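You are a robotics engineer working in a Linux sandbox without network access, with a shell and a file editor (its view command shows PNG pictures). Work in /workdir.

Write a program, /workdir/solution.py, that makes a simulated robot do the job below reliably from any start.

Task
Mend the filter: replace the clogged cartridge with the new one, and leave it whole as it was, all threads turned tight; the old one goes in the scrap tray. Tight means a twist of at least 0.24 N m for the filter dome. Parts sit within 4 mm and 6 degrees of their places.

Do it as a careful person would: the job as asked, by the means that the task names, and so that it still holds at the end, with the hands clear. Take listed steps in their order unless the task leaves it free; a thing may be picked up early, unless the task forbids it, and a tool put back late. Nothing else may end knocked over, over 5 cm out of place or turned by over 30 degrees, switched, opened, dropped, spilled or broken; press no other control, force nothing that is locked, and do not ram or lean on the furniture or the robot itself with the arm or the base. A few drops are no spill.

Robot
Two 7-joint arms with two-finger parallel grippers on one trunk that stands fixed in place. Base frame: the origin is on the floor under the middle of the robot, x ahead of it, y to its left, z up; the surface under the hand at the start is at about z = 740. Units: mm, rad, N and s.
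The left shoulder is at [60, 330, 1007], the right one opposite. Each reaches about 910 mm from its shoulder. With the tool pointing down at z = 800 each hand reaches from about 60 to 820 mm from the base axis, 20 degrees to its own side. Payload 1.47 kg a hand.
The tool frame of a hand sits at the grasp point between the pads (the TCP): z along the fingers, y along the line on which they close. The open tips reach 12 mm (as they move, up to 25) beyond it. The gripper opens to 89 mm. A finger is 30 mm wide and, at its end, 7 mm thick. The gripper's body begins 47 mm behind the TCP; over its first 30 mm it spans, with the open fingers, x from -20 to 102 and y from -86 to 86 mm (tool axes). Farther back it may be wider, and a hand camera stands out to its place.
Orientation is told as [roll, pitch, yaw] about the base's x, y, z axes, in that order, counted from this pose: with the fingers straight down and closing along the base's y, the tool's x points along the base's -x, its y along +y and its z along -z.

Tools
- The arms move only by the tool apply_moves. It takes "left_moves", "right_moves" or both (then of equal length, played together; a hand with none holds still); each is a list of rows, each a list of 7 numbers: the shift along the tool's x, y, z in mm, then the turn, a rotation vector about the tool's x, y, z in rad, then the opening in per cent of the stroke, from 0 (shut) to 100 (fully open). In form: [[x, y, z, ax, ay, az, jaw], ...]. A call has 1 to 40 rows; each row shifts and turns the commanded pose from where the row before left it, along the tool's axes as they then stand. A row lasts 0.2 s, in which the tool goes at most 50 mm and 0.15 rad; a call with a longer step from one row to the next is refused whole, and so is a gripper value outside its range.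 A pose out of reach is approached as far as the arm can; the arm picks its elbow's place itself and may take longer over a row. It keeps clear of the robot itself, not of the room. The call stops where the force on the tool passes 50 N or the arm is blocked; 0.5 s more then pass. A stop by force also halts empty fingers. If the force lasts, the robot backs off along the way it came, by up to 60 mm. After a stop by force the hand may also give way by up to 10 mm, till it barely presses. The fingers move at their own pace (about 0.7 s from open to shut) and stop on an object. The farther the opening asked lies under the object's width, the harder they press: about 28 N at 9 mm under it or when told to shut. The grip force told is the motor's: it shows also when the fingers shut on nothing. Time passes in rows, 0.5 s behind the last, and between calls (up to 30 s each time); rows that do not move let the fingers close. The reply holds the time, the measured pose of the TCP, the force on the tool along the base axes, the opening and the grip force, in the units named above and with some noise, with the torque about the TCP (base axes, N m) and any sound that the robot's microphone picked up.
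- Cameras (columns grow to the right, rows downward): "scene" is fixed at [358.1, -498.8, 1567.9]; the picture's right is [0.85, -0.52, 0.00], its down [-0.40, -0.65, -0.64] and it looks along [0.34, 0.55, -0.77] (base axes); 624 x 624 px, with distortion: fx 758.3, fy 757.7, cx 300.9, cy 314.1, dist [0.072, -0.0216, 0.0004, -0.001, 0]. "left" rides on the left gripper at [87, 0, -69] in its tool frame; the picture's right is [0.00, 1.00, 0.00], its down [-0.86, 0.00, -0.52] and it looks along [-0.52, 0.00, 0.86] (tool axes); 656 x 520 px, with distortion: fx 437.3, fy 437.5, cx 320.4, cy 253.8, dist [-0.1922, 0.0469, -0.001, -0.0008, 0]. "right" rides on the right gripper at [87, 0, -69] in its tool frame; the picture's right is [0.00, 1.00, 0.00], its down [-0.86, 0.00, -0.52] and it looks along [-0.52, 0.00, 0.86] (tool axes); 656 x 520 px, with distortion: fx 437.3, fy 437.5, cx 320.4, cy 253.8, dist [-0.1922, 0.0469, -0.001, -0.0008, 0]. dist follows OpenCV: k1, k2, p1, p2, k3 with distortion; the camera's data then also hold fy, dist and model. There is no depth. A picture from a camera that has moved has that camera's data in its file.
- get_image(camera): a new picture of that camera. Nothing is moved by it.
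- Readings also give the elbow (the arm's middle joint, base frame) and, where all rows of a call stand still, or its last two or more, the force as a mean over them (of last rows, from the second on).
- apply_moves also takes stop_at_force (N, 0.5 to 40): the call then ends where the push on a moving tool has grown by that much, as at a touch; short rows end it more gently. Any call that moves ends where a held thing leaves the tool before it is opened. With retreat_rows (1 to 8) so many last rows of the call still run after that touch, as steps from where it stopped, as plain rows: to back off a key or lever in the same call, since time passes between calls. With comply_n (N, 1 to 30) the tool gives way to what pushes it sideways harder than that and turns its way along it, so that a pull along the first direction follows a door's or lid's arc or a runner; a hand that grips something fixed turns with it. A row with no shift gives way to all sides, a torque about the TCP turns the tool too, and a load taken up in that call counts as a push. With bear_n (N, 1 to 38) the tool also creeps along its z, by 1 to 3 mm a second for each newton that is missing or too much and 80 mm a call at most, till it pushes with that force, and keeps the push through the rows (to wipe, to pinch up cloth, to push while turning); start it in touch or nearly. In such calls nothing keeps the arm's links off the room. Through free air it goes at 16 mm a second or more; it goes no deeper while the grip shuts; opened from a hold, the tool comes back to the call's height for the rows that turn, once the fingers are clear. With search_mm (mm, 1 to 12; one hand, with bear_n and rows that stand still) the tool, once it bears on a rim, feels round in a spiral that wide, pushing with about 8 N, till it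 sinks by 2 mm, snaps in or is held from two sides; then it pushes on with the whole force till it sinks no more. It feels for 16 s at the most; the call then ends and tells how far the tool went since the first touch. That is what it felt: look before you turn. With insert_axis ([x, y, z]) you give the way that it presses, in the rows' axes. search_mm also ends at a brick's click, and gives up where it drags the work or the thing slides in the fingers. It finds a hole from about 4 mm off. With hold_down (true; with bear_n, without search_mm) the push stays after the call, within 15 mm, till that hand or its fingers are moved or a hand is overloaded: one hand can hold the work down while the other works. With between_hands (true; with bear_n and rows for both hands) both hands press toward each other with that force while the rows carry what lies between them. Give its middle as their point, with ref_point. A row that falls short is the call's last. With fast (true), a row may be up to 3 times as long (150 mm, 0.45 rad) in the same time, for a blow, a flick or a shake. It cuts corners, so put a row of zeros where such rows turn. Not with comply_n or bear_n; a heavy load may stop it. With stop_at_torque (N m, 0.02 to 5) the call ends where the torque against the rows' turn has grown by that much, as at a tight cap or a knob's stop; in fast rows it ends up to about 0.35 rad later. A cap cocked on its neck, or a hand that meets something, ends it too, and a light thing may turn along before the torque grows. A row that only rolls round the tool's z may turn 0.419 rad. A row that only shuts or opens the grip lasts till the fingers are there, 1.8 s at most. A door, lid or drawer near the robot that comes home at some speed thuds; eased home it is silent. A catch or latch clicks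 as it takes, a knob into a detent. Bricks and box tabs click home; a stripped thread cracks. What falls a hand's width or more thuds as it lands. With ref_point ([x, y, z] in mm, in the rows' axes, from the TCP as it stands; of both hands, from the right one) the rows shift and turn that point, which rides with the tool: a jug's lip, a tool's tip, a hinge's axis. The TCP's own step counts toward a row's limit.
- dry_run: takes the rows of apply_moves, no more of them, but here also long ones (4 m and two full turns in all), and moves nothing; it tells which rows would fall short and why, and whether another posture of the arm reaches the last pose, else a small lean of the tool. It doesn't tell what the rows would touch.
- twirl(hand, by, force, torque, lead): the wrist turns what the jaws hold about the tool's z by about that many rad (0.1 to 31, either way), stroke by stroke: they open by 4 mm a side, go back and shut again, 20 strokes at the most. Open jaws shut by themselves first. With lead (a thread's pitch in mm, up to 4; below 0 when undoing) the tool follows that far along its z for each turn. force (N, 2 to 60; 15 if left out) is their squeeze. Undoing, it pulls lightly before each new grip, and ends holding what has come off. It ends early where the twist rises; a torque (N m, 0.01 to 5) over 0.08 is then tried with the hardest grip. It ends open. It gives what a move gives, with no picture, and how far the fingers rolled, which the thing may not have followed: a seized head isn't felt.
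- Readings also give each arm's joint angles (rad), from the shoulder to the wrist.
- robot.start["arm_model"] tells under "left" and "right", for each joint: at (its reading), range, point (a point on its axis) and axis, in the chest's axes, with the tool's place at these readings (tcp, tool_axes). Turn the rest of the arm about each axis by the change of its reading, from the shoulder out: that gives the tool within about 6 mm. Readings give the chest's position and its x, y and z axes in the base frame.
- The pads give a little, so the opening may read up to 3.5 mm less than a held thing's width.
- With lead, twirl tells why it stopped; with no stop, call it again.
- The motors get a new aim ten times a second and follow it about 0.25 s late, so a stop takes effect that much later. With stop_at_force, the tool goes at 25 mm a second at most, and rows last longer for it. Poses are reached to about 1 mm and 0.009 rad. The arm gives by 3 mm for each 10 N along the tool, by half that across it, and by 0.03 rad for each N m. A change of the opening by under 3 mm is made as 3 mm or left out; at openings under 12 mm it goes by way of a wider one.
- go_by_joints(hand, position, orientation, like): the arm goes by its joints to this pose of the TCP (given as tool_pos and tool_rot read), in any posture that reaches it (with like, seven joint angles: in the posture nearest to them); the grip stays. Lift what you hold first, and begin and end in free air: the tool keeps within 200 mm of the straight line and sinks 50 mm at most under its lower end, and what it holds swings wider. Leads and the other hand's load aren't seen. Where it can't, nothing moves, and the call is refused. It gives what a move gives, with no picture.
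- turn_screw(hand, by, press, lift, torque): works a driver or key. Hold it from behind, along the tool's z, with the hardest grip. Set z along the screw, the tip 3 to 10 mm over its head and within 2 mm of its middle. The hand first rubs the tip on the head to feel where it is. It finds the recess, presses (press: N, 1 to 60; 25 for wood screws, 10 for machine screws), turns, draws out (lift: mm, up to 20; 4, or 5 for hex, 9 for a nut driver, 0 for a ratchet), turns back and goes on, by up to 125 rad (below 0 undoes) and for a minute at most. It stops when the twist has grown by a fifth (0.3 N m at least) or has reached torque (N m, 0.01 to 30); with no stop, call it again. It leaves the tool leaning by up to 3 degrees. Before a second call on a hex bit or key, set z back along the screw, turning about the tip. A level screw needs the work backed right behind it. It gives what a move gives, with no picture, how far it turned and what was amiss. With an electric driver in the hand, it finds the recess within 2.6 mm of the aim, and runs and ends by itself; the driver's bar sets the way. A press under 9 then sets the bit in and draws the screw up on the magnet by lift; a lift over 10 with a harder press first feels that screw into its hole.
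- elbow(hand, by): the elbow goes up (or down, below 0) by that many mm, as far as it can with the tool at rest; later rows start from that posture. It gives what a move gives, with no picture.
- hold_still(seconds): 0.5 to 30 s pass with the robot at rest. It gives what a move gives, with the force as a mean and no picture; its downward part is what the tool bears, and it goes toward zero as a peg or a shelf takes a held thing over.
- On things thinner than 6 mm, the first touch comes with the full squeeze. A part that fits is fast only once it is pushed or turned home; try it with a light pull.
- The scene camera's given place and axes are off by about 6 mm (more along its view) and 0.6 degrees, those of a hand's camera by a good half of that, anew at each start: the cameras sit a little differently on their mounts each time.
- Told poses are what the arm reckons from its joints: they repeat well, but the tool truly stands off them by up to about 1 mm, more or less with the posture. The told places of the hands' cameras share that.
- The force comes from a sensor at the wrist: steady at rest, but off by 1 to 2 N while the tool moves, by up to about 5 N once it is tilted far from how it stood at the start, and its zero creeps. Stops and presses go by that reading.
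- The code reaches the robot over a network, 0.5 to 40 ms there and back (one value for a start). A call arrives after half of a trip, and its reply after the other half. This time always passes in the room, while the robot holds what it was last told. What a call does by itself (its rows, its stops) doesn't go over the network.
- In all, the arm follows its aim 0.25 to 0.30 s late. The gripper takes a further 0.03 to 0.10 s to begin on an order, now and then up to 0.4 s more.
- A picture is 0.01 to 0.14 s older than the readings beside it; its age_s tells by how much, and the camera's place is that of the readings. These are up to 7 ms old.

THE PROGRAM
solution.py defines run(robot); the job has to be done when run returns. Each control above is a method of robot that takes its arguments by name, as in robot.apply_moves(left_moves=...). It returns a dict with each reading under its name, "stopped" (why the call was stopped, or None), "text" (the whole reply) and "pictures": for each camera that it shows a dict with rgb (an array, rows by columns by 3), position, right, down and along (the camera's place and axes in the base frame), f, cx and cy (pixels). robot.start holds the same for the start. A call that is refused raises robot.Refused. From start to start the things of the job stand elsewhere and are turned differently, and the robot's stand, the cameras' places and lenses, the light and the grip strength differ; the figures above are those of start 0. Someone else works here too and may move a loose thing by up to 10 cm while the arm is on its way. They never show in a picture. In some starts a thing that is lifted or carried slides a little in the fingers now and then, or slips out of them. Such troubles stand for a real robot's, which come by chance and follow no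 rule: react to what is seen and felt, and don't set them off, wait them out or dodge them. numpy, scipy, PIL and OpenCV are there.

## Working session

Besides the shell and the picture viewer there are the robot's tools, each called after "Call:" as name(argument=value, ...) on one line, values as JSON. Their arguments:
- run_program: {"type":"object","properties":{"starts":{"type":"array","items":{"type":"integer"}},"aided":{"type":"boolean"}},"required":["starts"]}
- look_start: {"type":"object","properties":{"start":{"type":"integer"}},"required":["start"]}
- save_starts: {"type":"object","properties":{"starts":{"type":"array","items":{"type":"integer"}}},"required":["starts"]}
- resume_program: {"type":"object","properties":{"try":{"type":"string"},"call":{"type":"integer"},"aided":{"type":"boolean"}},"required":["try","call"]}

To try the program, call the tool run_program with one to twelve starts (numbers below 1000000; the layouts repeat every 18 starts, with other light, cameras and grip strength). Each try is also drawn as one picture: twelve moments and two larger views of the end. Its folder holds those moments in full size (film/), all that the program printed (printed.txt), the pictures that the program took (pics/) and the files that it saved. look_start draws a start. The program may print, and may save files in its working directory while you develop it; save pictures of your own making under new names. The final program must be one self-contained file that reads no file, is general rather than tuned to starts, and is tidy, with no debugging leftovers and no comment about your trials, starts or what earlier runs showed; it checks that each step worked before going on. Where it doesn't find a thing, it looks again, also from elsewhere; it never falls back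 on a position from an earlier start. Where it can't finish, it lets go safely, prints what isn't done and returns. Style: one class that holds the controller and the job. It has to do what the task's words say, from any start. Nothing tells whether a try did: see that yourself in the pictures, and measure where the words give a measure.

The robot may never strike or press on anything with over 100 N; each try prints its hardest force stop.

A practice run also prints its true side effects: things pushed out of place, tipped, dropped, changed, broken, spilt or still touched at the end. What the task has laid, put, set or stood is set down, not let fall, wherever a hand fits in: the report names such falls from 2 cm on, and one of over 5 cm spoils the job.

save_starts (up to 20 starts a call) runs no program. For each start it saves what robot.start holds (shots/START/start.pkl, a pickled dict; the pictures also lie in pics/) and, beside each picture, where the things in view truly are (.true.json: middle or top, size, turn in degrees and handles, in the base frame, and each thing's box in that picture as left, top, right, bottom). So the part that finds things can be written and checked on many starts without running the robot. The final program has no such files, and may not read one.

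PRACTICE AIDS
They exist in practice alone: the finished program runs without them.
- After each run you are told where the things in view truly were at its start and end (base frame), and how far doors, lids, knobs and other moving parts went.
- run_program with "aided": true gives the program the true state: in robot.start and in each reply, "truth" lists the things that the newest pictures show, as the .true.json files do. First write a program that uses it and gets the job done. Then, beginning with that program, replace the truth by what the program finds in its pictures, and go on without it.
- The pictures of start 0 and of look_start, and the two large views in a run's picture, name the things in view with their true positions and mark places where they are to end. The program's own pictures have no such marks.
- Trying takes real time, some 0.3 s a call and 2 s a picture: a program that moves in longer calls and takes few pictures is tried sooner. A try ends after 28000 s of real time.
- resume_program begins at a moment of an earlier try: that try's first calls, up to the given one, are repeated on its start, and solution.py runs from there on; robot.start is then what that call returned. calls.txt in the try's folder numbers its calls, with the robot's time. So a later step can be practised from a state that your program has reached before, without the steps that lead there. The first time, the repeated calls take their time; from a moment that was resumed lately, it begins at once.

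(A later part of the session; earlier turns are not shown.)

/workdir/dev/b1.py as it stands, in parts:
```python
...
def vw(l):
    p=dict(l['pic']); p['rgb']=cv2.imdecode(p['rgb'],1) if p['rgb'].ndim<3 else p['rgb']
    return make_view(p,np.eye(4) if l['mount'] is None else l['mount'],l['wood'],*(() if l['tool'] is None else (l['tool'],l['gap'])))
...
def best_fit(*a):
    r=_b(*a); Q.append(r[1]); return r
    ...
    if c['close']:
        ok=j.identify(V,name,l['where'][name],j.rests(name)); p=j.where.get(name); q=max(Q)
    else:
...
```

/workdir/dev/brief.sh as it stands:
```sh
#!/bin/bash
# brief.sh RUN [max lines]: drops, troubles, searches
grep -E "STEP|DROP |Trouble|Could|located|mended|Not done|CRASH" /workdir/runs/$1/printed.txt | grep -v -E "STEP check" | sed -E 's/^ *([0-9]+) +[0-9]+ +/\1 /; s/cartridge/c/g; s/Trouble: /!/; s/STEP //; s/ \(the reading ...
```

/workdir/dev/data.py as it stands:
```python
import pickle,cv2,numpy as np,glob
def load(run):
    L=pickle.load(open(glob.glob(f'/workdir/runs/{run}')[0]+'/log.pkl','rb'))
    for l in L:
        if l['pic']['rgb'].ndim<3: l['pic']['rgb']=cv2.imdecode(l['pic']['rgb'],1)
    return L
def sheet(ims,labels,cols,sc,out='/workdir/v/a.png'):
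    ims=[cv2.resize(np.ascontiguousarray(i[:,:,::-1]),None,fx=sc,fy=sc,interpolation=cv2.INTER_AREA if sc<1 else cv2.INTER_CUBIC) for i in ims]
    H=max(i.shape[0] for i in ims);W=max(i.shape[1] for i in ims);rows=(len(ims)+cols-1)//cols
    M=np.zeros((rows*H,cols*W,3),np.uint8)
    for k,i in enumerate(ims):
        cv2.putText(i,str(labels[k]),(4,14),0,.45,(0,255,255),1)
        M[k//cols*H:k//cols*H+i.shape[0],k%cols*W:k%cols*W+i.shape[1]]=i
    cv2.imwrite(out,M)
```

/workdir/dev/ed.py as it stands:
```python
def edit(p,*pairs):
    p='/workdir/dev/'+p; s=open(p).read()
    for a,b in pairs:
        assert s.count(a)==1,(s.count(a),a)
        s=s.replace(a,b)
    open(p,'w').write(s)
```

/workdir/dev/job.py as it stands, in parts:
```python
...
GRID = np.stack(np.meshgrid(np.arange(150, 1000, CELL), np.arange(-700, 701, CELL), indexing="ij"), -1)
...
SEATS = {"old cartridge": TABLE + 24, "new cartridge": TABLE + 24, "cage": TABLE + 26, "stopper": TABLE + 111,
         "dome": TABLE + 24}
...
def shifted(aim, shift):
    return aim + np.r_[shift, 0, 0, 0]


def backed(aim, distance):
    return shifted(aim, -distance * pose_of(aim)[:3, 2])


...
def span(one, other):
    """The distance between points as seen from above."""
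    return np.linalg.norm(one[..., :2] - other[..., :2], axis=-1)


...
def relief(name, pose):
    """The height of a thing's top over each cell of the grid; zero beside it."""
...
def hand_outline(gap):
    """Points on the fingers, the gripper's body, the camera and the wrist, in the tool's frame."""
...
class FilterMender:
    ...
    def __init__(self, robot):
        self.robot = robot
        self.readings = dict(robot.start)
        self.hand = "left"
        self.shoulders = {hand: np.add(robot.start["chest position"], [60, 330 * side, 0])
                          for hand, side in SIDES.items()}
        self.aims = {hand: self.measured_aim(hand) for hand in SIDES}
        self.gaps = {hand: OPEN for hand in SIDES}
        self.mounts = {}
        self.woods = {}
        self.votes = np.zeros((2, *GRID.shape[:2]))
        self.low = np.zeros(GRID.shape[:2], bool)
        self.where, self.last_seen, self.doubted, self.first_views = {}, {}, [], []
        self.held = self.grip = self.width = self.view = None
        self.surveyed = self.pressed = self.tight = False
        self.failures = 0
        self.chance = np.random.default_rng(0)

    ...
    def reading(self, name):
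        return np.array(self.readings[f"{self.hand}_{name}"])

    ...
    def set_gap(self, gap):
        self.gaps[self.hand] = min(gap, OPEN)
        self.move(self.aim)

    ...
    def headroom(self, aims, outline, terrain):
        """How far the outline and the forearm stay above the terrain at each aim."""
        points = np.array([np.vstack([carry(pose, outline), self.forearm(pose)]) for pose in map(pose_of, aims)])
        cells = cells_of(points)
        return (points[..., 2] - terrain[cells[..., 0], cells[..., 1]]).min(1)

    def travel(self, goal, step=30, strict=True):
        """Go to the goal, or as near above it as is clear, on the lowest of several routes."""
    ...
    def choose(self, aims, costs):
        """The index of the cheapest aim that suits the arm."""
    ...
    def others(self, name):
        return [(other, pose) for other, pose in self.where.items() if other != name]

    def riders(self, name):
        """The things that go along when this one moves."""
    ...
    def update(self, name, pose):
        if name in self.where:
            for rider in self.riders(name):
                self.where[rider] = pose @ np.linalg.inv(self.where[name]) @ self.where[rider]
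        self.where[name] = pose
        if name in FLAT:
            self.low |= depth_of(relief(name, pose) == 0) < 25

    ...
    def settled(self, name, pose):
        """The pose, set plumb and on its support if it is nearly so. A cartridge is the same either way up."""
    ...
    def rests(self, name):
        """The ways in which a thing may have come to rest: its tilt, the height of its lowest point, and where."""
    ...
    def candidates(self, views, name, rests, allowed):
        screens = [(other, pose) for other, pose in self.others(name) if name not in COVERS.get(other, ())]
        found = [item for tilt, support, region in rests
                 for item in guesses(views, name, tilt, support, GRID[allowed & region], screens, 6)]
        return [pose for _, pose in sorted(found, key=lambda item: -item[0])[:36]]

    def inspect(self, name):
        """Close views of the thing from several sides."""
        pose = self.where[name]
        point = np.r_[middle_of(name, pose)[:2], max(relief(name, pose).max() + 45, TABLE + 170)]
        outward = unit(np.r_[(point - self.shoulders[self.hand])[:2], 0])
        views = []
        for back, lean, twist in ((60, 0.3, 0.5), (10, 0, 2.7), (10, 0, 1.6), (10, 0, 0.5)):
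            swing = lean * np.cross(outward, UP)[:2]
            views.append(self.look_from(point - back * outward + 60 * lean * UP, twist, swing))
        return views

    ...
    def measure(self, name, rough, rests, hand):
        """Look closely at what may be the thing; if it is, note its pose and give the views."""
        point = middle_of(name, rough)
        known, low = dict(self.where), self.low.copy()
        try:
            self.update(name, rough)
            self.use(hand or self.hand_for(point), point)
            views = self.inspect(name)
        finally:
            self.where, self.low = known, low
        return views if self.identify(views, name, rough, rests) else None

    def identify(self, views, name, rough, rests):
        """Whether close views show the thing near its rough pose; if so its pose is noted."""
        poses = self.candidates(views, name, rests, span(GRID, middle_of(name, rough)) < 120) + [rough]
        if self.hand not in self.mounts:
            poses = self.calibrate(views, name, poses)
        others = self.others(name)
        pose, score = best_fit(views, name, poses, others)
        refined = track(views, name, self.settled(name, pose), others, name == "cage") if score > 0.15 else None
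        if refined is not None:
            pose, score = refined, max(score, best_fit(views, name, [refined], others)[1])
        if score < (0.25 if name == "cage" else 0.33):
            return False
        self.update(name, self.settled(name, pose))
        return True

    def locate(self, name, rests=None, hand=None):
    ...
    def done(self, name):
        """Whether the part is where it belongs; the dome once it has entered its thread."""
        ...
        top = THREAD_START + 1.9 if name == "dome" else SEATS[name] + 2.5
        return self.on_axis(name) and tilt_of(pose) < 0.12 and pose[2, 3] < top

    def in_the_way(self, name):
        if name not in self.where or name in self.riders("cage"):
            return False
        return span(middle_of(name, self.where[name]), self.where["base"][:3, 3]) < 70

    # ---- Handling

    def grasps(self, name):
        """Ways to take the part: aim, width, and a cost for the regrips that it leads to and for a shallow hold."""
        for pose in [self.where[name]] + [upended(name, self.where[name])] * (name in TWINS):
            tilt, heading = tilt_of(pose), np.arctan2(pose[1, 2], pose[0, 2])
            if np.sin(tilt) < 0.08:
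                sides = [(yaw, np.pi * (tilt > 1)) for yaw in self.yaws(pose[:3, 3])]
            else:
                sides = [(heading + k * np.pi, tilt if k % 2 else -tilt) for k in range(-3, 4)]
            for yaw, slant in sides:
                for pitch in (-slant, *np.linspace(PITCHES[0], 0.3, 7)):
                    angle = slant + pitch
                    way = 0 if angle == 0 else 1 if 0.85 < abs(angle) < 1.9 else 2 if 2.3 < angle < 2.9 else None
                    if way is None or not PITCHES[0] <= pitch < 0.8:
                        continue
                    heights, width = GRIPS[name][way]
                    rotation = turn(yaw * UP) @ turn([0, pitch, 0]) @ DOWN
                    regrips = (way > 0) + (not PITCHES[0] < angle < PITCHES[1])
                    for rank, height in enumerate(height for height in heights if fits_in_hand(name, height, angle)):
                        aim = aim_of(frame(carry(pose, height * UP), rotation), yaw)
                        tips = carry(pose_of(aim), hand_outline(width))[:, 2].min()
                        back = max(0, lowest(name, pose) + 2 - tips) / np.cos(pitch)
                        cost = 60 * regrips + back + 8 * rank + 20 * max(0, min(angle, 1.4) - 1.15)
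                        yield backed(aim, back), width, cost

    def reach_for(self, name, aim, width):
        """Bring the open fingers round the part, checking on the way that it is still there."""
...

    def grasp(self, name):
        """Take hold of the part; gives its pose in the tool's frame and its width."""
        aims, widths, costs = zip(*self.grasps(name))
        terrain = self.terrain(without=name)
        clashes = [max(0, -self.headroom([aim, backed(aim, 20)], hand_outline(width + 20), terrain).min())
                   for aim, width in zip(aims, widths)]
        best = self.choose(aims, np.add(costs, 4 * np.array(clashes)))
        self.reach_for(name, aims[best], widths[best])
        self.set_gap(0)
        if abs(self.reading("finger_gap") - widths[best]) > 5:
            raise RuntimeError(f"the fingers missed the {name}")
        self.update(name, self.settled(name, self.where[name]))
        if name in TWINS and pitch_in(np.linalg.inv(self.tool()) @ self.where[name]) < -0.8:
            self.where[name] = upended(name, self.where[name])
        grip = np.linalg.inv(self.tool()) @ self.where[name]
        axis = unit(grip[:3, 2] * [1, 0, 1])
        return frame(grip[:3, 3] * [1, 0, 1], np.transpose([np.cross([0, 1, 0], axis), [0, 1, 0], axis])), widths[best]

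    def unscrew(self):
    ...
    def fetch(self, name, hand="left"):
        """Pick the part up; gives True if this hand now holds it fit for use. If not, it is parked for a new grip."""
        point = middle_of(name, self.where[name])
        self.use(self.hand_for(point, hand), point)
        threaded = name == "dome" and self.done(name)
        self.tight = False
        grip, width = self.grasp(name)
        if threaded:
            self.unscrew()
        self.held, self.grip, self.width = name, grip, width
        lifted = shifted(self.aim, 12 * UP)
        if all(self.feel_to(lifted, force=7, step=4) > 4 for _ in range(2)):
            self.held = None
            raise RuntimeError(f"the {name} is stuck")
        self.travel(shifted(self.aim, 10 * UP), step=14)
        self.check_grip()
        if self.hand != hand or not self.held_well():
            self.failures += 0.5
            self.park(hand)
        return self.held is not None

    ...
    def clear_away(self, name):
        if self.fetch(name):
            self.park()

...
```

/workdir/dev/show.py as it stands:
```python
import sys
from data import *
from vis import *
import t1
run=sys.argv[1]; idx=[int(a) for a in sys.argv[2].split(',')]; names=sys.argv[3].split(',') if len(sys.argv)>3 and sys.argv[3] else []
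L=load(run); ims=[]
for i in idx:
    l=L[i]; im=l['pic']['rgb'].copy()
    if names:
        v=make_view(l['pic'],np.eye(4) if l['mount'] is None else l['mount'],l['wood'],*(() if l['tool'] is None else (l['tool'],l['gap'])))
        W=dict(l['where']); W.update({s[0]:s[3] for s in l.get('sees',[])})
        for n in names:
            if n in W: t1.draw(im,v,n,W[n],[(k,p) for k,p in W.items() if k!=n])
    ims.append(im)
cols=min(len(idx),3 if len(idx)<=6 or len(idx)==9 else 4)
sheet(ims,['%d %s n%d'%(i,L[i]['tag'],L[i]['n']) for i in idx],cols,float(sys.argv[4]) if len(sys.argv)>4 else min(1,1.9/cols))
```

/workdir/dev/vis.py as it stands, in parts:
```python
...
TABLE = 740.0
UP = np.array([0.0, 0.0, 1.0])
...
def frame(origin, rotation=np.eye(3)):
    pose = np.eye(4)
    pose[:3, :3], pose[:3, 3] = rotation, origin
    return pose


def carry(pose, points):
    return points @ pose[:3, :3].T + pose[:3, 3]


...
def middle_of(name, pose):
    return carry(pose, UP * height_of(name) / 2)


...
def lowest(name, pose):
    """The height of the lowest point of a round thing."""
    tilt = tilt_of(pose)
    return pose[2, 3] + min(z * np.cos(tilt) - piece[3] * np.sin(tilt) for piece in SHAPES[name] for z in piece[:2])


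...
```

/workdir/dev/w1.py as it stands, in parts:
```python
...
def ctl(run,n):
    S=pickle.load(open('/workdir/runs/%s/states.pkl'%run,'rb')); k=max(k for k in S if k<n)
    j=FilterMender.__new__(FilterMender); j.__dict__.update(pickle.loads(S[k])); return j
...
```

Call:
run_program(starts=[74,75,76,77,78,79], aided=true)

```text
start 74: the program ran to its end; ended at 609 s after 270 calls; force stops 0; side effects: none; picture: runs/036_start74/film.png
truly, at the start (base frame, mm): water filter middle [577.0, 86.0, 810.0], turned -126.0 degrees; new cartridge middle [673.0, 311.0, 794.0], turned 123.0 degrees; cartridge cage middle [597.0, 128.0, 816.0], turned -126.0 degrees; sealing stopper middle [597.0, 128.0, 865.0], turned -126.0 degrees; filter dome middle [597.0, 128.0, 841.0], turned -126.0 degrees; clogged cartridge middle [597.0, 128.0, 814.0], turned -126.0 degrees; scrap top [729.0, -236.0, 744.0], turned -82.0 degrees; steel dish middle [673.0, 311.0, 745.0], turned -57.0 degrees; scrap tray middle [729.0, -236.0, 760.0], turned -82.0 degrees; network plug middle [616.0, -388.0, 746.0], turned 90.0 degrees
truly, at the end (base frame, mm): water filter middle [577.0, 86.0, 810.0], turned -126.0 degrees; new cartridge middle [598.0, 129.0, 814.0], turned 139.0 degrees; cartridge cage middle [598.0, 128.0, 816.0], turned -110.0 degrees; filter dome middle [597.0, 128.0, 841.0], turned 131.0 degrees; clogged cartridge middle [729.0, -236.0, 794.0], turned -146.0 degrees; scrap top [729.0, -236.0, 744.0], turned -82.0 degrees; bottom letter boxes door middle [597.0, -556.0, 1070.0], turned to 0.0 degrees (shut 0.0, open 105.0); network plug middle [616.0, -388.0, 746.0], turned 90.0 degrees; network plug middle [616.0, -432.0, 746.0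], turned 90.0 degrees; scrap tray middle [729.0, -236.0, 760.0], turned -82.0 degrees; power plug middle [618.0, -488.0, 745.0], turned 90.0 degrees; steel dish middle [673.0, 311.0, 745.0], turned -57.0 degrees; power plug middle [618.0, -532.0, 745.0], turned 90.0 degrees; blue network lead middle [748.0, -410.0, 743.0]
truly, parts that move: bottom letter boxes door turns from 0 (shut) to 105 (open) degrees: 0 at the start, 0 to 0 on the way, 0 at the end

start 75: the program ran to its end; ended at 643 s after 288 calls; force stops 0; side effects: none; picture: runs/036_start75/film.png
truly, at the start (base frame, mm): water filter middle [565.0, 40.0, 810.0], turned -75.0 degrees; new cartridge middle [571.0, 286.0, 794.0], turned 86.0 degrees; cartridge cage middle [545.0, 83.0, 816.0], turned -75.0 degrees; filter dome middle [545.0, 83.0, 841.0], turned -75.0 degrees; clogged cartridge middle [545.0, 83.0, 814.0], turned -75.0 degrees; scrap top [577.0, -300.0, 744.0], turned -66.0 degrees; steel dish middle [571.0, 286.0, 745.0], turned -94.0 degrees; scrap tray middle [577.0, -300.0, 760.0], turned -66.0 degrees
truly, at the end (base frame, mm): water filter middle [565.0, 41.0, 810.0], turned -75.0 degrees; new cartridge middle [546.0, 83.0, 814.0], turned 51.0 degrees; cartridge cage middle [546.0, 84.0, 816.0], turned -19.0 degrees; filter dome middle [545.0, 83.0, 841.0], turned 77.0 degrees; clogged cartridge middle [578.0, -301.0, 794.0], turned 167.0 degrees; scrap top [577.0, -300.0, 744.0], turned -66.0 degrees; scrap tray middle [577.0, -300.0, 760.0], turned -66.0 degrees; network plug middle [566.0, -438.0, 746.0], turned 90.0 degrees; network plug middle [566.0, -482.0, 746.0], turned 90.0 degrees; power plug middle [568.0, -538.0, 745.0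], turned 90.0 degrees; steel dish middle [571.0, 286.0, 745.0], turned -94.0 degrees; power plug middle [568.0, -582.0, 745.0], turned 90.0 degrees; blue network lead middle [698.0, -460.0, 743.0]; black power lead middle [698.0, -560.0, 742.0]

start 76: the program ran to its end; ended at 1606 s after 701 calls; force stops 0; side effects: none; picture: runs/036_start76/film.png
truly, at the start (base frame, mm): water filter middle [715.0, 23.0, 810.0], turned -64.0 degrees; new cartridge middle [718.0, 298.0, 794.0], turned 72.0 degrees; cartridge cage middle [687.0, 61.0, 816.0], turned -64.0 degrees; sealing stopper middle [687.0, 61.0, 865.0], turned -64.0 degrees; filter dome middle [687.0, 61.0, 841.0], turned -64.0 degrees; clogged cartridge middle [687.0, 61.0, 814.0], turned -64.0 degrees; scrap top [645.0, -262.0, 744.0], turned -117.0 degrees; steel dish middle [718.0, 298.0, 745.0], turned -108.0 degrees
truly, at the end (base frame, mm): water filter middle [708.0, 38.0, 810.0], turned -75.0 degrees; new cartridge middle [687.0, 80.0, 814.0], turned 56.0 degrees; cartridge cage middle [685.0, 80.0, 816.0], turned -96.0 degrees; sealing stopper middle [686.0, 81.0, 865.0], turned -87.0 degrees; filter dome middle [687.0, 81.0, 851.0], turned -149.0 degrees; clogged cartridge middle [647.0, -262.0, 794.0], turned -122.0 degrees; scrap top [645.0, -262.0, 744.0], turned -117.0 degrees; filter leaflet middle [953.0, 32.0, 873.0], turned -88.0 degrees; network plug middle [616.0, -438.0, 746.0], turned 90.0 degrees; scrap tray middle [645.0, -262.0, 760.0], turned -117.0 degrees; network plug middle [616.0, -482.0, 746.0], turned 90.0 degrees; steel dish middle [718.0, 298.0, 745.0], turned -108.0 degrees; power plug middle [618.0, -538.0, 745.0], turned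 90.0 degrees; power plug middle [618.0, -582.0, 745.0], turned 90.0 degrees; blue network lead middle [748.0, -460.0, 743.0]

start 77: the program ran to its end; ended at 611 s after 263 calls; force stops 0; side effects: none; picture: runs/036_start77/film.png
truly, at the start (base frame, mm): water filter middle [644.0, 86.0, 810.0], turned -154.0 degrees; new cartridge middle [647.0, 359.0, 794.0], turned 125.0 degrees; cartridge cage middle [682.0, 114.0, 816.0], turned -154.0 degrees; sealing stopper middle [682.0, 114.0, 865.0], turned -154.0 degrees; filter dome middle [682.0, 114.0, 841.0], turned -154.0 degrees; clogged cartridge middle [682.0, 114.0, 814.0], turned -154.0 degrees; scrap top [629.0, -239.0, 744.0], turned -89.0 degrees; steel dish middle [647.0, 359.0, 745.0], turned -55.0 degrees; scrap tray middle [629.0, -239.0, 760.0], turned -89.0 degrees
truly, at the end (base frame, mm): water filter middle [645.0, 87.0, 810.0], turned -153.0 degrees; new cartridge middle [682.0, 116.0, 814.0], turned 138.0 degrees; cartridge cage middle [682.0, 115.0, 816.0], turned -137.0 degrees; filter dome middle [682.0, 115.0, 841.0], turned 103.0 degrees; clogged cartridge middle [630.0, -239.0, 794.0], turned 178.0 degrees; scrap top [629.0, -239.0, 744.0], turned -89.0 degrees; scrap tray middle [629.0, -239.0, 760.0], turned -89.0 degrees; network plug middle [616.0, -388.0, 746.0], turned 90.0 degrees; network plug middle [616.0, -432.0, 746.0], turned 90.0 degrees; power plug middle [618.0, -488.0, 745.0], turned 90.0 degrees; steel dish middle [647.0, 359.0, 745.0], turned -55.0 degrees; power plug middle [618.0, -532.0, 745.0], turned 90.0 degrees; blue network lead middle [748.0, -410.0, 743.0]

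start 78: the program ran to its end; ended at 1553 s after 701 calls; force stops 0; side effects: none; picture: runs/036_start78/film.png
truly, at the start (base frame, mm): water filter middle [598.0, 32.0, 810.0], turned -71.0 degrees; new cartridge middle [613.0, 245.0, 794.0], turned 109.0 degrees; cartridge cage middle [575.0, 73.0, 816.0], turned -71.0 degrees; sealing stopper middle [575.0, 73.0, 865.0], turned -71.0 degrees; filter dome middle [575.0, 73.0, 841.0], turned -71.0 degrees; clogged cartridge middle [575.0, 73.0, 814.0], turned -71.0 degrees; scrap top [600.0, -272.0, 744.0], turned -112.0 degrees
truly, at the end (base frame, mm): water filter middle [615.0, 47.0, 810.0], turned -94.0 degrees; new cartridge middle [611.0, 93.0, 814.0], turned 102.0 degrees; cartridge cage middle [611.0, 94.0, 816.0], turned -97.0 degrees; filter dome middle [610.0, 94.0, 851.0], turned 60.0 degrees; clogged cartridge middle [601.0, -273.0, 794.0], turned -86.0 degrees; scrap top [600.0, -272.0, 744.0], turned -112.0 degrees; steel dish middle [613.0, 245.0, 745.0], turned -71.0 degrees; scrap tray middle [600.0, -272.0, 760.0], turned -112.0 degrees; filter leaflet middle [901.0, 12.0, 873.0], turned -90.0 degrees; network plug middle [616.0, -488.0, 746.0], turned 90.0 degrees; network plug middle [616.0, -532.0, 746.0], turned 90.0 degrees; teal t-shirt middle [680.0, 483.0, 781.0], its own corners (two of the hem, then the upper outer ends) [[744.0, 483.0, 746.0], [683.0, 480.0, 746.0], [645.0, 577.0, 746.0], [730.0, 402.0, 746.0]], the middle of its top edge [605.0, 512.0, 751.0], 18% lying open

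start 79: the program ran to its end; ended at 655 s after 336 calls; force stops 0; side effects: none; picture: runs/036_start79/film.png
truly, at the start (base frame, mm): water filter middle [591.0, -65.0, 810.0], turned -85.0 degrees; new cartridge middle [630.0, 330.0, 794.0], turned 61.0 degrees; cartridge cage middle [578.0, -19.0, 816.0], turned -85.0 degrees; sealing stopper middle [578.0, -19.0, 865.0], turned -85.0 degrees; filter dome middle [578.0, -19.0, 841.0], turned -85.0 degrees; clogged cartridge middle [578.0, -19.0, 814.0], turned -85.0 degrees; scrap top [573.0, -300.0, 744.0], turned -92.0 degrees; scrap tray middle [573.0, -300.0, 760.0], turned -92.0 degrees; bottom letter boxes door middle [547.0, -606.0, 1070.0], turned to 0.0 degrees (shut 0.0, open 105.0); network plug middle [566.0, -438.0, 746.0], turned 90.0 degrees
truly, at the end (base frame, mm): water filter middle [591.0, -65.0, 810.0], turned -85.0 degrees; new cartridge middle [562.0, 74.0, 760.0], turned 116.0 degrees; cartridge cage middle [416.0, -40.0, 790.0], turned -96.0 degrees; sealing stopper middle [415.0, -40.0, 839.0], turned -96.0 degrees; filter dome middle [580.0, 145.0, 816.0], turned -71.0 degrees; clogged cartridge middle [573.0, -301.0, 794.0], turned -112.0 degrees; scrap top [573.0, -300.0, 744.0], turned -92.0 degrees; bottom letter boxes door middle [547.0, -606.0, 1070.0], turned to 0.0 degrees (shut 0.0, open 105.0); scrap tray middle [573.0, -300.0, 760.0], turned -92.0 degrees; network plug middle [566.0, -438.0, 746.0], turned 90.0 degrees; network plug middle [566.0, -482.0, 746.0], turned 90.0 degrees; power plug middle [568.0, -538.0, 745.0], turned 90.0 degrees; power plug middle [568.0, -582.0, 745.0], turned 90.0 degrees; blue network lead middle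 [698.0, -460.0, 743.0]; black power lead middle [698.0, -560.0, 742.0]; steel dish middle [630.0, 330.0, 745.0], turned -119.0 degrees
truly, parts that move: bottom letter boxes door turns from 0 (shut) to 105 (open) degrees: 0 at the start, 0 to 0 on the way, 0 at the end
```

```bash
cd /workdir; for s in 74 75 76 77 78 79; do echo "== $s"; dev/brief.sh 036_start$s 42 2 | cut -c1-110; done
```

```text
== 74
8 located tray True pic3 [729.0, -236.2, 740.0] ERR [0.0, -0.2, -0.5] tilt 0/0
18 located dome True pic7 [596.2, 126.6, 764.0] ERR [-0.8, -1.4, -0.7] tilt 0/0
26 located new c True pic11 [671.6, 309.2, 744.0] ERR [-1.4, -1.8, 0.1] tilt 0/0
26 clear_away dome
49 clear_away cage
69 scrap old c
69 DEV DROP fake move of tray [67.2, 16.2, 0.0]
82 DEV DROP old c row 11 of 17
!the old c slipped out of the fingers
99 located old c True pic29 [445.0, 23.9, 740.0] ERR [-1.0, -1.1, 0.1] tilt 0/0
120 located tray True pic39 [729.0, -236.2, 739.7] ERR [-0.0, -0.2, -0.8] tilt 0/0
123 scrap old c
145 mount new c
167 mount cage
197 mount dome
197 DEV DROP fake move of dome [28.1, 62.2, 0.0]
!the dome is not where it was
214 located dome True pic63 [450.1, 214.7, 740.0] ERR [-0.9, -1.3, 0.3] tilt 0/0
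218 mount dome
237 tighten
269 end
The filter is mended.
== 75
8 located tray True pic3 [575.0, -300.4, 740.0] ERR [-2.0, -0.4, -0.5] tilt 0/0
18 located dome True pic7 [545.0, 83.4, 764.0] ERR [0.0, 0.4, -0.7] tilt 0/0
26 located new c True pic11 [571.0, 286.7, 744.0] ERR [0.0, 0.7, 0.1] tilt 0/0
26 clear_away dome
46 clear_away cage
46 DEV DROP fake move of base [-24.8, -73.1, 0.0]
!the base is not where it was
62 located base True pic23 [544.9, 83.4, 739.4] ERR [0.5, 1.1, -0.6] tilt 0/0
74 clear_away cage
95 scrap old c
109 DEV DROP old c row 9 of 22
!the old c slipped out of the fingers
125 located old c True pic41 [485.3, -101.3, 740.0] ERR [-1.7, -0.3, 0.1] tilt 0/0
141 scrap old c
163 mount new c
185 mount cage
209 mount dome
209 DEV DROP fake move of dome [42.8, -48.1, -0.0]
!the dome is not where it was
227 located dome True pic70 [383.2, 40.7, 740.0] ERR [0.2, 0.7, 0.3] tilt 0/0
231 mount dome
252 tighten
287 end
The filter is mended.
== 76
8 located tray True pic3 [645.2, -260.2, 739.9] ERR [0.2, 1.8, -0.6] tilt 0/0
18 located dome True pic7 [687.5, 61.5, 764.0] ERR [0.5, 0.5, -0.7] tilt 0/0
26 located new c True pic11 [718.6, 298.1, 744.0] ERR [0.6, 0.1, 0.1] tilt 0/0
26 clear_away dome
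49 clear_away cage
59 DEV DROP cage row 6 of 15
!the cage slipped out of the fingers
80 clear_away cage
99 scrap old c
118 scrap old c
140 mount new c
161 mount cage
185 mount dome
185 DEV DROP fake move of dome [-42.1, 46.1, 0.0]
!the dome is not where it was
204 located dome True pic57 [534.8, -5.2, 740.0] ERR [0.8, -0.2, 0.3] tilt 0/0
208 mount dome
229 tighten
229 DEV DROP fake move of base [-64.6, -29.7, -0.0]
!the base is not where it was
312 located base False pic105 [622.9, 31.6, 739.5] ERR [-47.4, -40.3, -9.6] tilt 0/10
325 located dome True pic111 [687.8, 80.5, 773.9] ERR [0.8, -0.5, -0.8] tilt 0/0
463 located cage False pic175 None 
561 located stopper False pic222 None 
692 located cage False pic282 None 
CRASH Traceback (most recent call last):
== 77
8 located tray True pic3 [628.0, -240.0, 740.0] ERR [-1.0, -1.0, -0.5] tilt 0/0
17 located dome True pic7 [680.9, 113.8, 764.0] ERR [-1.1, -0.2, -0.7] tilt 0/0
25 located new c True pic11 [645.6, 359.2, 744.0] ERR [-1.4, 0.2, 0.1] tilt 0/0
25 clear_away dome
46 clear_away cage
67 scrap old c
67 DEV DROP fake move of tray [16.0, -55.6, 0.0]
80 DEV DROP old c row 18 of 25
!the old c slipped out of the fingers
97 located old c True pic29 [480.8, -48.4, 740.0] ERR [-1.2, -0.4, 0.1] tilt 0/0
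119 located tray True pic39 [628.2, -240.0, 740.1] ERR [-0.8, -1.0, -0.4] tilt 0/0
122 scrap old c
141 mount new c
164 mount cage
188 mount dome
188 DEV DROP fake move of dome [-76.6, -38.1, -0.0]
!the dome is not where it was
205 located dome True pic63 [535.4, 234.8, 740.0] ERR [-1.6, -0.2, 0.3] tilt 0/0
209 mount dome
231 tighten
262 end
The filter is mended.
== 78
8 located tray True pic3 [600.6, -271.3, 739.9] ERR [0.6, 0.7, -0.6] tilt 0/0
17 located dome True pic7 [575.9, 73.1, 764.0] ERR [0.9, 0.1, -0.7] tilt 0/0
25 located new c True pic11 [613.2, 244.7, 744.0] ERR [0.2, -0.3, 0.1] tilt 0/0
25 clear_away dome
45 clear_away cage
!the cage slipped out of the fingers
72 clear_away cage
90 scrap old c
112 mount new c
133 mount cage
133 DEV DROP fake move of cage [54.5, 58.5, 0.0]
!the cage is not where it was
153 located cage True pic48 [454.9, 200.1, 740.0] ERR [0.9, 0.1, 0.6] tilt 0/0
157 mount cage
182 mount dome
192 DEV DROP dome row 16 of 24
!the dome slipped out of the fingers
208 located dome True pic63 [442.3, 89.4, 775.7] ERR [0.4, -0.7, -0.5] tilt 90/90
214 mount dome
235 mount dome
254 tighten
254 DEV DROP fake move of base [72.0, 10.1, 0.0]
!the base is not where it was
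321 located base False pic110 [647.5, 83.5, 739.6] ERR [55.9, -4.3, -0.4] tilt 0/0
334 located dome True pic116 [610.9, 93.4, 773.9] ERR [0.9, -0.6, -0.8] tilt 0/0
455 located cage False pic172 None 
569 located stopper False pic227 None 
690 located cage False pic283 None 
CRASH Traceback (most recent call last):
== 79
8 located tray True pic3 [573.2, -301.1, 739.9] ERR [0.2, -1.1, -0.6] tilt 0/0
17 located dome True pic7 [577.8, -19.7, 764.0] ERR [-0.2, -0.7, -0.7] tilt 0/0
25 located new c True pic11 [629.8, 329.3, 744.0] ERR [-0.2, -0.7, 0.1] tilt 0/0
25 clear_away dome
47 clear_away cage
66 scrap old c
86 mount new c
97 DEV DROP new c row 14 of 21
!the new c slipped out of the fingers
116 located new c True pic35 [517.2, 51.2, 759.9] ERR [0.0, -0.6, -0.0] tilt 90/90
124 mount new c
!the fingers met something on the way to the new c
141 mount new c
!the fingers met something on the way to the new c
158 mount new c
!the fingers met something on the way to the new c
175 mount new c
!the fingers met something on the way to the new c
192 mount new c
!the fingers met something on the way to the new c
209 mount new c
!the fingers met something on the way to the new c
226 mount new c
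!the fingers met something on the way to the new c
243 mount new c
!the fingers met something on the way to the new c
260 mount new c
!the fingers met something on the way to the new c
277 mount new c
!the fingers met something on the way to the new c
294 mount new c
!the fingers met something on the way to the new c
311 mount new c
!the fingers met something on the way to the new c
328 mount new c
!the fingers met something on the way to the new c
Not done: the new c is not in its place; the cage is not in its place; the stopper is not in its place; the do
```

```bash
cd /workdir && awk '/fake move of base/{f=1} f{print} /located base/{if(f) exit}' runs/036_start78/printed.txt | grep -v "  travel" | cut -c1-150 | head -32; awk '/located new cartridge True pic35/{f=1} f{print}' runs/036_start79/printed.txt | grep -E "feel|sees new" | head -14 | cut -c1-150; grep -B3 "  feel" runs/036_start79/printed.txt | grep travel | tail -13 | cut -c1-110; cd dev; python3 show.py 036_start79 32,33,34,35,40,41 "new cartridge,dome,base" 0.6
```

```text
 254   514 DEV DROP fake move of base [72.0, 10.1, 0.0]
 256   521   pic78 sees base False sh 0.06/0.06 ag 0.25 at [647.5, 83.5, 739.6] tilt 0.1 moved [0.0, 0.0, 0.0] ERR [72.9, 10.7, -0.4] tilt 0/0
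Trouble: the base is not where it was
 256   521 RECOVER
 256   521 STEP check base
 258   529   pic79 sees base False sh 0.04/0.04 ag 0.05 at [647.5, 83.5, 739.6] tilt 0.1 moved [0.0, 0.0, 0.0] ERR [72.9, 10.7, -0.4] tilt 0/0
 258   529  locate base
    best_fit base 1 views 6 poses q 0.34 ([571.0, 72.0, 763.0], 0) 0.2s
    best_fit base 4 views 7 poses q 0.20 ([577.0, 73.0, 763.0], 0) 0.7s
    best_fit base 1 views 6 poses q 0.22 ([593.0, 23.0, 763.0], 0) 0.2s
    best_fit base 4 views 7 poses q 0.16 ([594.0, 22.0, 763.0], 0) 0.8s
    best_fit base 1 views 6 poses q 0.44 ([611.0, 93.0, 763.0], 0) 0.2s
      [279 elbow] left hand out of reach, approached as far as the arm can: row 1
    best_fit base 4 views 7 poses q 0.31 ([611.0, 92.0, 763.0], 0) 0.7s
    best_fit base 4 views 1 poses q 0.31 ([612.0, 92.0, 763.0], 0) 0.1s
    best_fit base 1 views 6 poses q 0.27 ([665.0, 88.0, 763.0], 0) 0.1s
 292   608     cmd apply_moves at [653.8, 82.6, 933.2, -0.0, 0.0, 1.23] miss [-1.554, -9.074, 3.968, -0.005, 0.002, 0.013] F [-5.0, -5.3, 14.2] T [0.0
 294   612     cmd apply_moves at [656.6, 97.8, 920.2, 0.0, -0.0, 0.11] miss [1.246, 6.126, -9.032, 0.002, -0.004, -0.009] F [-0.1, 0.4, 0.7] T [-0.05
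    best_fit base 4 views 7 poses q 0.18 ([612.0, 93.0, 763.0], 0) 0.7s
    best_fit base 1 views 6 poses q 0.11 ([627.0, 184.0, 763.0], 0) 0.2s
    best_fit base 1 views 6 poses q 0.20 ([598.0, 248.0, 763.0], 0) 0.2s
    best_fit base 4 views 7 poses q 0.07 ([630.0, 187.0, 763.0], 0) 0.8s
    best_fit base 1 views 6 poses q 0.19 ([616.0, 196.0, 763.0], 0) 0.2s
    best_fit base 4 views 7 poses q 0.08 ([611.0, 239.0, 763.0], 0) 0.6s
    best_fit base 1 views 6 poses q 0.14 ([641.0, 43.0, 763.0], 0) 0.2s
    best_fit base 1 views 6 poses q 0.13 ([825.0, -141.0, 763.0], 0) 0.2s
    best_fit base 1 views 6 poses q 0.14 ([638.0, 40.0, 763.0], 0) 0.1s
 321   673  located base False pic110 [647.5, 83.5, 739.6] ERR [55.9, -4.3, -0.4] tilt 0/0
 127   308   pic40 sees new cartridge True sh 0.67/0.85 ag 1.00 at [516.4, 51.2, 761.1] tilt 90.6 moved [-0.7, 0.0, 1.2] ERR [-0.7, -0.6, 0.6] tilt 91
 128   310   feel [531.9, 58.2, 786.0] short 20.0 F [-0.7, 0.4, 1.6] 
 139   328   pic44 sees new cartridge True sh 0.70/0.71 ag 0.87 at [517.1, 51.1, 761.1] tilt 90.6 moved [0.6, -0.1, -0.0] ERR [-0.1, -0.6, 0.6] tilt 9
 144   336   pic46 sees new cartridge True sh 0.81/0.84 ag 1.00 at [516.7, 50.6, 761.1] tilt 90.6 moved [-0.4, -0.4, 0.1] ERR [-0.5, -1.1, 0.6] tilt 9
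 145   338   feel [531.5, 57.9, 785.8] short 20.3 F [-0.8, 0.2, 1.1] 
 156   356   pic50 sees new cartridge True sh 0.71/0.72 ag 0.88 at [517.0, 51.0, 761.1] tilt 90.6 moved [0.3, 0.4, -0.0] ERR [-0.2, -0.6, 0.6] tilt 91
 161   363   pic52 sees new cartridge True sh 0.82/0.83 ag 1.00 at [516.5, 51.0, 761.1] tilt 90.6 moved [-0.5, 0.0, 0.0] ERR [-0.6, -0.7, 0.6] tilt 91
 162   366   feel [531.7, 57.6, 785.3] short 19.9 F [0.4, 0.5, 0.8] 
 173   384   pic56 sees new cartridge True sh 0.72/0.73 ag 0.87 at [517.1, 50.9, 761.1] tilt 90.6 moved [0.5, -0.1, -0.0] ERR [-0.1, -0.8, 0.6] tilt 9
 178   391   pic58 sees new cartridge True sh 0.82/0.83 ag 1.00 at [516.3, 50.8, 761.1] tilt 90.6 moved [-0.7, -0.1, 0.0] ERR [-0.8, -0.9, 0.6] tilt 9
 179   394   feel [532.1, 57.4, 785.0] short 19.6 F [-0.3, 0.9, 1.5] 
 190   412   pic62 sees new cartridge True sh 0.72/0.72 ag 0.88 at [516.9, 51.1, 761.1] tilt 90.6 moved [0.6, 0.3, -0.0] ERR [-0.2, -0.6, 0.6] tilt 91
 195   419   pic64 sees new cartridge True sh 0.84/0.85 ag 1.00 at [516.6, 50.7, 761.1] tilt 90.6 moved [-0.3, -0.4, 0.0] ERR [-0.5, -1.0, 0.6] tilt 9
 196   421   feel [532.0, 57.0, 785.5] short 20.1 F [-0.5, 0.8, 1.7] 
 126   308   travel left [529.1, 57.8, 809.9, 0.04, -0.07, 0.46] goal z 810 elbow [204.0, 244.0, 1253.0] q7 -2
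 143   336   travel left [529.3, 57.6, 810.6, 0.04, -0.07, 0.46] goal z 810 elbow [207.0, 249.0, 1253.0] q7 -2
 160   363   travel left [529.8, 57.7, 810.0, 0.04, -0.07, 0.46] goal z 810 elbow [210.0, 253.0, 1252.0] q7 -2
 177   391   travel left [529.3, 57.4, 809.6, 0.04, -0.07, 0.46] goal z 810 elbow [214.0, 260.0, 1252.0] q7 -2
 194   419   travel left [529.5, 57.6, 809.8, 0.04, -0.07, 0.46] goal z 810 elbow [216.0, 263.0, 1251.0] q7 -2
 211   447   travel left [529.6, 57.6, 810.0, 0.04, -0.07, 0.46] goal z 810 elbow [218.0, 266.0, 1251.0] q7 -1
 228   475   travel left [529.3, 57.2, 810.2, 0.04, -0.07, 0.46] goal z 810 elbow [220.0, 269.0, 1250.0] q7 -1
 245   503   travel left [529.7, 57.5, 809.8, 0.04, -0.07, 0.46] goal z 810 elbow [223.0, 273.0, 1250.0] q7 -1
 262   531   travel left [529.9, 57.1, 810.4, 0.04, -0.07, 0.46] goal z 810 elbow [226.0, 279.0, 1248.0] q7 -1
 279   559   travel left [529.3, 56.9, 810.1, 0.04, -0.07, 0.46] goal z 810 elbow [228.0, 283.0, 1248.0] q7 -1
 296   587   travel left [529.8, 57.0, 809.8, 0.04, -0.07, 0.46] goal z 810 elbow [231.0, 286.0, 1247.0] q7 -1
 313   615   travel left [529.9, 57.2, 810.3, 0.04, -0.07, 0.46] goal z 810 elbow [233.0, 288.0, 1246.0] q7 -1
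 330   643   travel left [530.1, 56.5, 810.0, 0.04, -0.07, 0.46] goal z 810 elbow [234.0, 290.0, 1245.0] q7 -1
```

View /workdir/v/a.png

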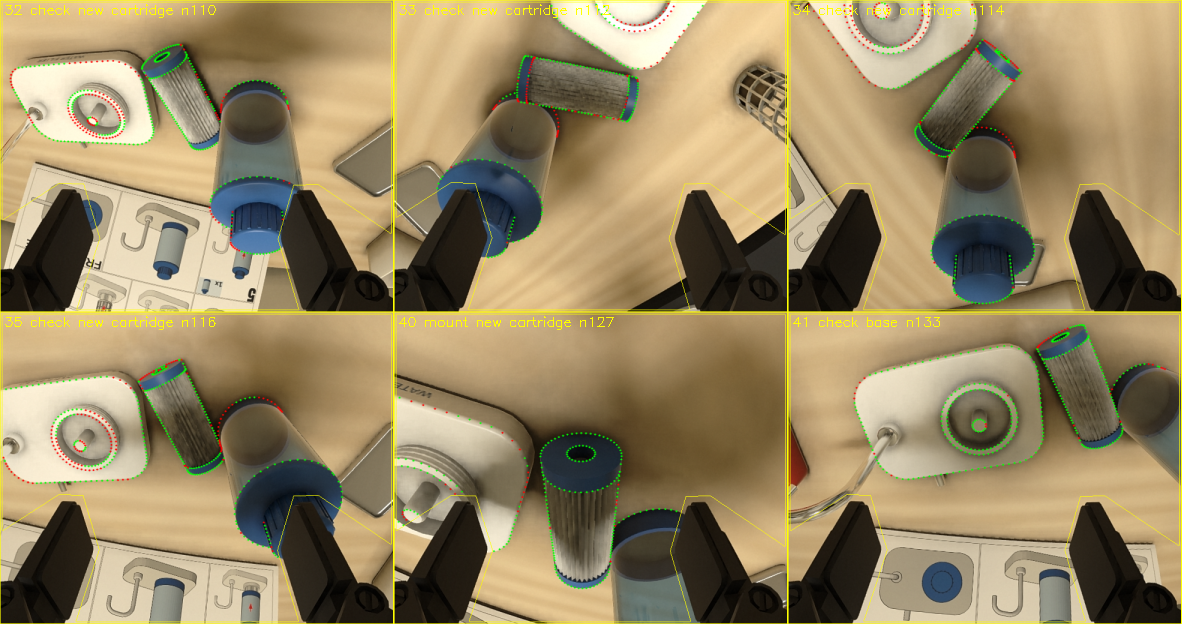

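```bash
cd /workdir/dev && cat > e_.py <<'E'
from ed import edit
edit('job.py',
('''        pose = self.where[name]
        point = np.r_[middle_of(name, pose)[:2], max(relief(name, pose).max() + 45, TABLE + 170)]
''','''        top = max(relief(one, self.where[one]).max() for one in (name, *self.riders(name)))
        point = np.r_[middle_of(name, self.where[name])[:2], max(top + 45, TABLE + 170)]
'''),
('''            views = self.inspect(name)
        finally:
            self.where, self.low = known, low
        return views if self.identify(views, name, rough, rests) else None

    def identify(self, views, name, rough, rests):
        """Whether close views show the thing near its rough pose; if so its pose is noted."""
''','''            views = self.inspect(name)
            pose = self.identify(views, name, rough, rests)
        finally:
            self.where, self.low = known, low
        if pose is None:
            return None
        self.update(name, self.settled(name, pose))
        return views

    def identify(self, views, name, rough, rests):
        """The thing's pose near the rough one, or None if the close views don't show it there."""
'''),
('''        if score < (0.25 if name == "cage" else 0.33):
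            return False
        self.update(name, self.settled(name, pose))
        return True
''','''        return pose if score > (0.25 if name in ("cage", "base") else 0.33) else None
'''),
('''                        back = max(0, lowest(name, pose) + 2 - tips) / np.cos(pitch)
                        cost = 60 * regrips + back + 8 * rank + 20 * max(0, min(angle, 1.4) - 1.15)
                        yield backed(aim, back), width, cost
''','''                        for floor in (lowest(name, pose) + 2, aim[2] + width / 8)[:1 + (way == 1)]:
                            back = max(0, floor - tips) / np.cos(pitch)
                            cost = 60 * regrips + 1.5 * back + 8 * rank + 20 * max(0, min(angle, 1.4) - 1.15)
                            yield backed(aim, back), width, cost
'''),
('''    def grasp(self, name):
        """Take hold of the part; gives its pose in the tool's frame and its width."""
        aims, widths, costs = zip(*self.grasps(name))
        terrain = self.terrain(without=name)
        clashes = [max(0, -self.headroom([aim, backed(aim, 20)], hand_outline(width + 20), terrain).min())
                   for aim, width in zip(aims, widths)]
        best = self.choose(aims, np.add(costs, 4 * np.array(clashes)))
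        self.reach_for(name, aims[best], widths[best])
        self.set_gap(0)
        if abs(self.reading("finger_gap") - widths[best]) > 5:
            raise RuntimeError(f"the fingers missed the {name}")
''','''    def best_grasp(self, name):
        """The aim and width of the best grasp that has not just failed, and how deep the hand may clash there."""
        aims, widths, costs = zip(*self.grasps(name))
        terrain = self.terrain(without=name)
        clashes = [max(0, -self.headroom([aim, backed(aim, 20)], hand_outline(width + 20), terrain).min())
                   for aim, width in zip(aims, widths)]
        repeats = [sum(np.linalg.norm((aim - other)[:3]) < 8 for other in self.tried) for aim in aims]
        best = self.choose(aims, np.add(costs, 4 * np.array(clashes) + 80 * np.array(repeats)))
        return aims[best], widths[best], clashes[best]

    def grasp(self, name, aim, width):
        """Take hold of the part; gives its pose in the tool's frame."""
        self.tried.append(aim)
        self.reach_for(name, aim, width)
        self.set_gap(0)
        if abs(self.reading("finger_gap") - width) > 5:
            raise RuntimeError(f"the fingers missed the {name}")
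'''),
('''[0, 1, 0], axis])), widths[best]
''','''[0, 1, 0], axis]))
'''),
('''        threaded = name == "dome" and self.done(name)
        self.tight = False
        grip, width = self.grasp(name)
''','''        aim, width, clash = self.best_grasp(name)
        if clash > 8 and self.blockers(name):
            self.failures += 0.5
            self.clear_away(self.blockers(name)[0])
            return False
        threaded = name == "dome" and self.done(name)
        self.tight = False
        grip = self.grasp(name, aim, width)
'''),
('''        self.travel(shifted(self.aim, 10 * UP), step=14)
''','''        self.tried.clear()
        self.travel(shifted(self.aim, 10 * UP), step=14)
'''),
('''        self.where, self.last_seen, self.doubted, self.first_views = {}, {}, [], []
''','''        self.where, self.last_seen = {}, {}
        self.doubted, self.tried, self.first_views = [], [], []
'''),
('''    # ---- Handling
''','''    def blockers(self, name):
        """The taller parts that stand loose right beside this one."""
        tops = {part: relief(part, pose).max() for part, pose in self.where.items() if part in SEATS}
        middles = {part: middle_of(part, self.where[part]) for part in tops}
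        return [part for part in tops if part != "stopper" and not self.done(part)
                and tops[part] > tops[name] + 15 and span(middles[part], middles[name]) < 140]

    # ---- Handling
'''))
edit('b1.py',("ok=j.identify(V,name,l['where'][name],j.rests(name)); p=j.where.get(name)","p=j.identify(V,name,l['where'][name],j.rests(name))"))
E
python3 e_.py; cat > w6.py <<'E'
from w1 import *
for run in sys.argv[1:]:
    L=load(run)
    for i,l in enumerate(L):
        if l['tag']!='check base' or l['tool'] is None: continue
        if not(i+3<len(L) and l['tool'][2,2]>-0.97 and all(L[i+k]['tag']==l['tag'] for k in range(4))): continue
        j=ctl(run,l['n']); j.where=dict(l['where']); j.hand=l['cam']; V=[vw(x) for x in L[i:i+4]]; rough=j.where['base']
        C=j.candidates(V,'base',j.rests('base'),span(GRID,rough[:3,3])<120)+[rough]
        p,q=best_fit(V,'base',C,j.others('base')); t=L[i+3]['truth'].get('water filter')
        p2=j.identify(V,'base',rough,j.rests('base'))
        print(run,i,'q %.2f'%q,rough[:2,3].round(),None if p2 is None else (carry(p2,np.array([46.2,8.5,70]))-t['centre']).round(1),[L[i+k]['truth'].get('water filter',{}).get('centre') for k in (0,3)],flush=True)
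E
python3 w6.py 036_start78 036_start76 036_start75
cat > w7.py <<'E'
from w1 import *
class R:
    def dry_run(s,**k): return {'text':''}
j=ctl('036_start79',125); j.robot=R(); j.tried=[]; j.hand='left'
print(j.blockers('new cartridge'))
for k in range(4):
    a,w,c=j.best_grasp('new cartridge'); print(a.round(2),w,c); j.tried.append(a)
j.where.pop('dome'); j.surveyed=False; j.tried=[]
for k in range(4):
    a,w,c=j.best_grasp('new cartridge'); print(a.round(2),w,c); j.tried.append(a)
E
python3 w7.py
```

```text
036_start78 81 q 0.50 [571.  72.] [ 1.2  0.4 -0.6] [[598.0, 32.0, 810.0], [598.0, 32.0, 810.0]]
036_start78 85 q 0.31 [593.  23.] [-46.6  16.5  -0.2] [[598.0, 32.0, 810.0], [617.0, 46.0, 810.0]]
036_start78 90 q 0.54 [611.  93.] [ 0.9 -0.  -0.6] [[617.0, 46.0, 810.0], [617.0, 46.0, 810.0]]
036_start78 94 q 0.15 [665.  88.] None [[617.0, 46.0, 810.0], [615.0, 47.0, 810.0]]
036_start78 100 q 0.12 [598. 248.] None [[615.0, 47.0, 810.0], [615.0, 47.0, 810.0]]
036_start78 104 q 0.13 [616. 196.] None [[615.0, 47.0, 810.0], [615.0, 47.0, 810.0]]
036_start76 68 q 0.35 [711.  12.] [-49.8  16.5  -5.4] [[715.0, 23.0, 810.0], [733.0, 34.0, 815.0]]
036_start76 72 q 0.48 [687.  61.] [ 0.4  1.  -0.5] [[723.0, 30.0, 810.0], [723.0, 30.0, 810.0]]
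036_start76 77 q 0.17 [767.  46.] None [[723.0, 30.0, 810.0], [724.0, 39.0, 810.0]]
036_start76 81 q 0.37 [722.  76.] [ 0.4  0.6 -0.5] [[724.0, 39.0, 810.0], [724.0, 39.0, 810.0]]
036_start76 86 q 0.12 [764. 274.] None [[724.0, 39.0, 810.0], [724.0, 39.0, 810.0]]
036_start76 90 q 0.12 [713. 291.] None [[724.0, 39.0, 810.0], [724.0, 39.0, 810.0]]
036_start76 98 q 0.07 [749. 145.] None [[724.0, 39.0, 810.0], [724.0, 39.0, 810.0]]
036_start76 102 q 0.12 [691. 108.] None [[724.0, 39.0, 810.0], [698.0, 34.0, 819.0]]
036_start75 20 q 0.53 [545.  84.] [ 0.5  1.1 -0.6] [[565.0, 40.0, 810.0], [565.0, 40.0, 810.0]]
['dome']
[ 5.3137e+02  5.8210e+01  7.8900e+02  4.0000e-02 -7.0000e-02  4.6000e-01] 41 0
[ 5.4335e+02  6.4140e+01  7.9219e+02  2.0000e-01 -4.1000e-01  4.6000e-01] 41 13.660418585405182
[ 5.3309e+02  5.9060e+01  7.6506e+02  4.0000e-02 -7.0000e-02  4.6000e-01] 41 18.036390741227024
[ 5.3137e+02  5.8210e+01  7.8900e+02  4.0000e-02 -7.0000e-02  4.6000e-01] 41 0
[ 5.9433e+02  8.9380e+01  7.6831e+02 -2.0000e-01  4.1000e-01  3.6000e+00] 41 4.954509490422993
[ 6.0044e+02  9.2410e+01  7.9159e+02 -1.5000e-01  3.0000e-01  3.6000e+00] 41 0
[ 5.4785e+02  6.6370e+01  7.9155e+02  1.5000e-01 -3.0000e-01  4.6000e-01] 41 0
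[ 5.7624e+02  8.0430e+01  7.9156e+02 -1.5000e-01  3.0000e-01  3.6000e+00] 41 0
```

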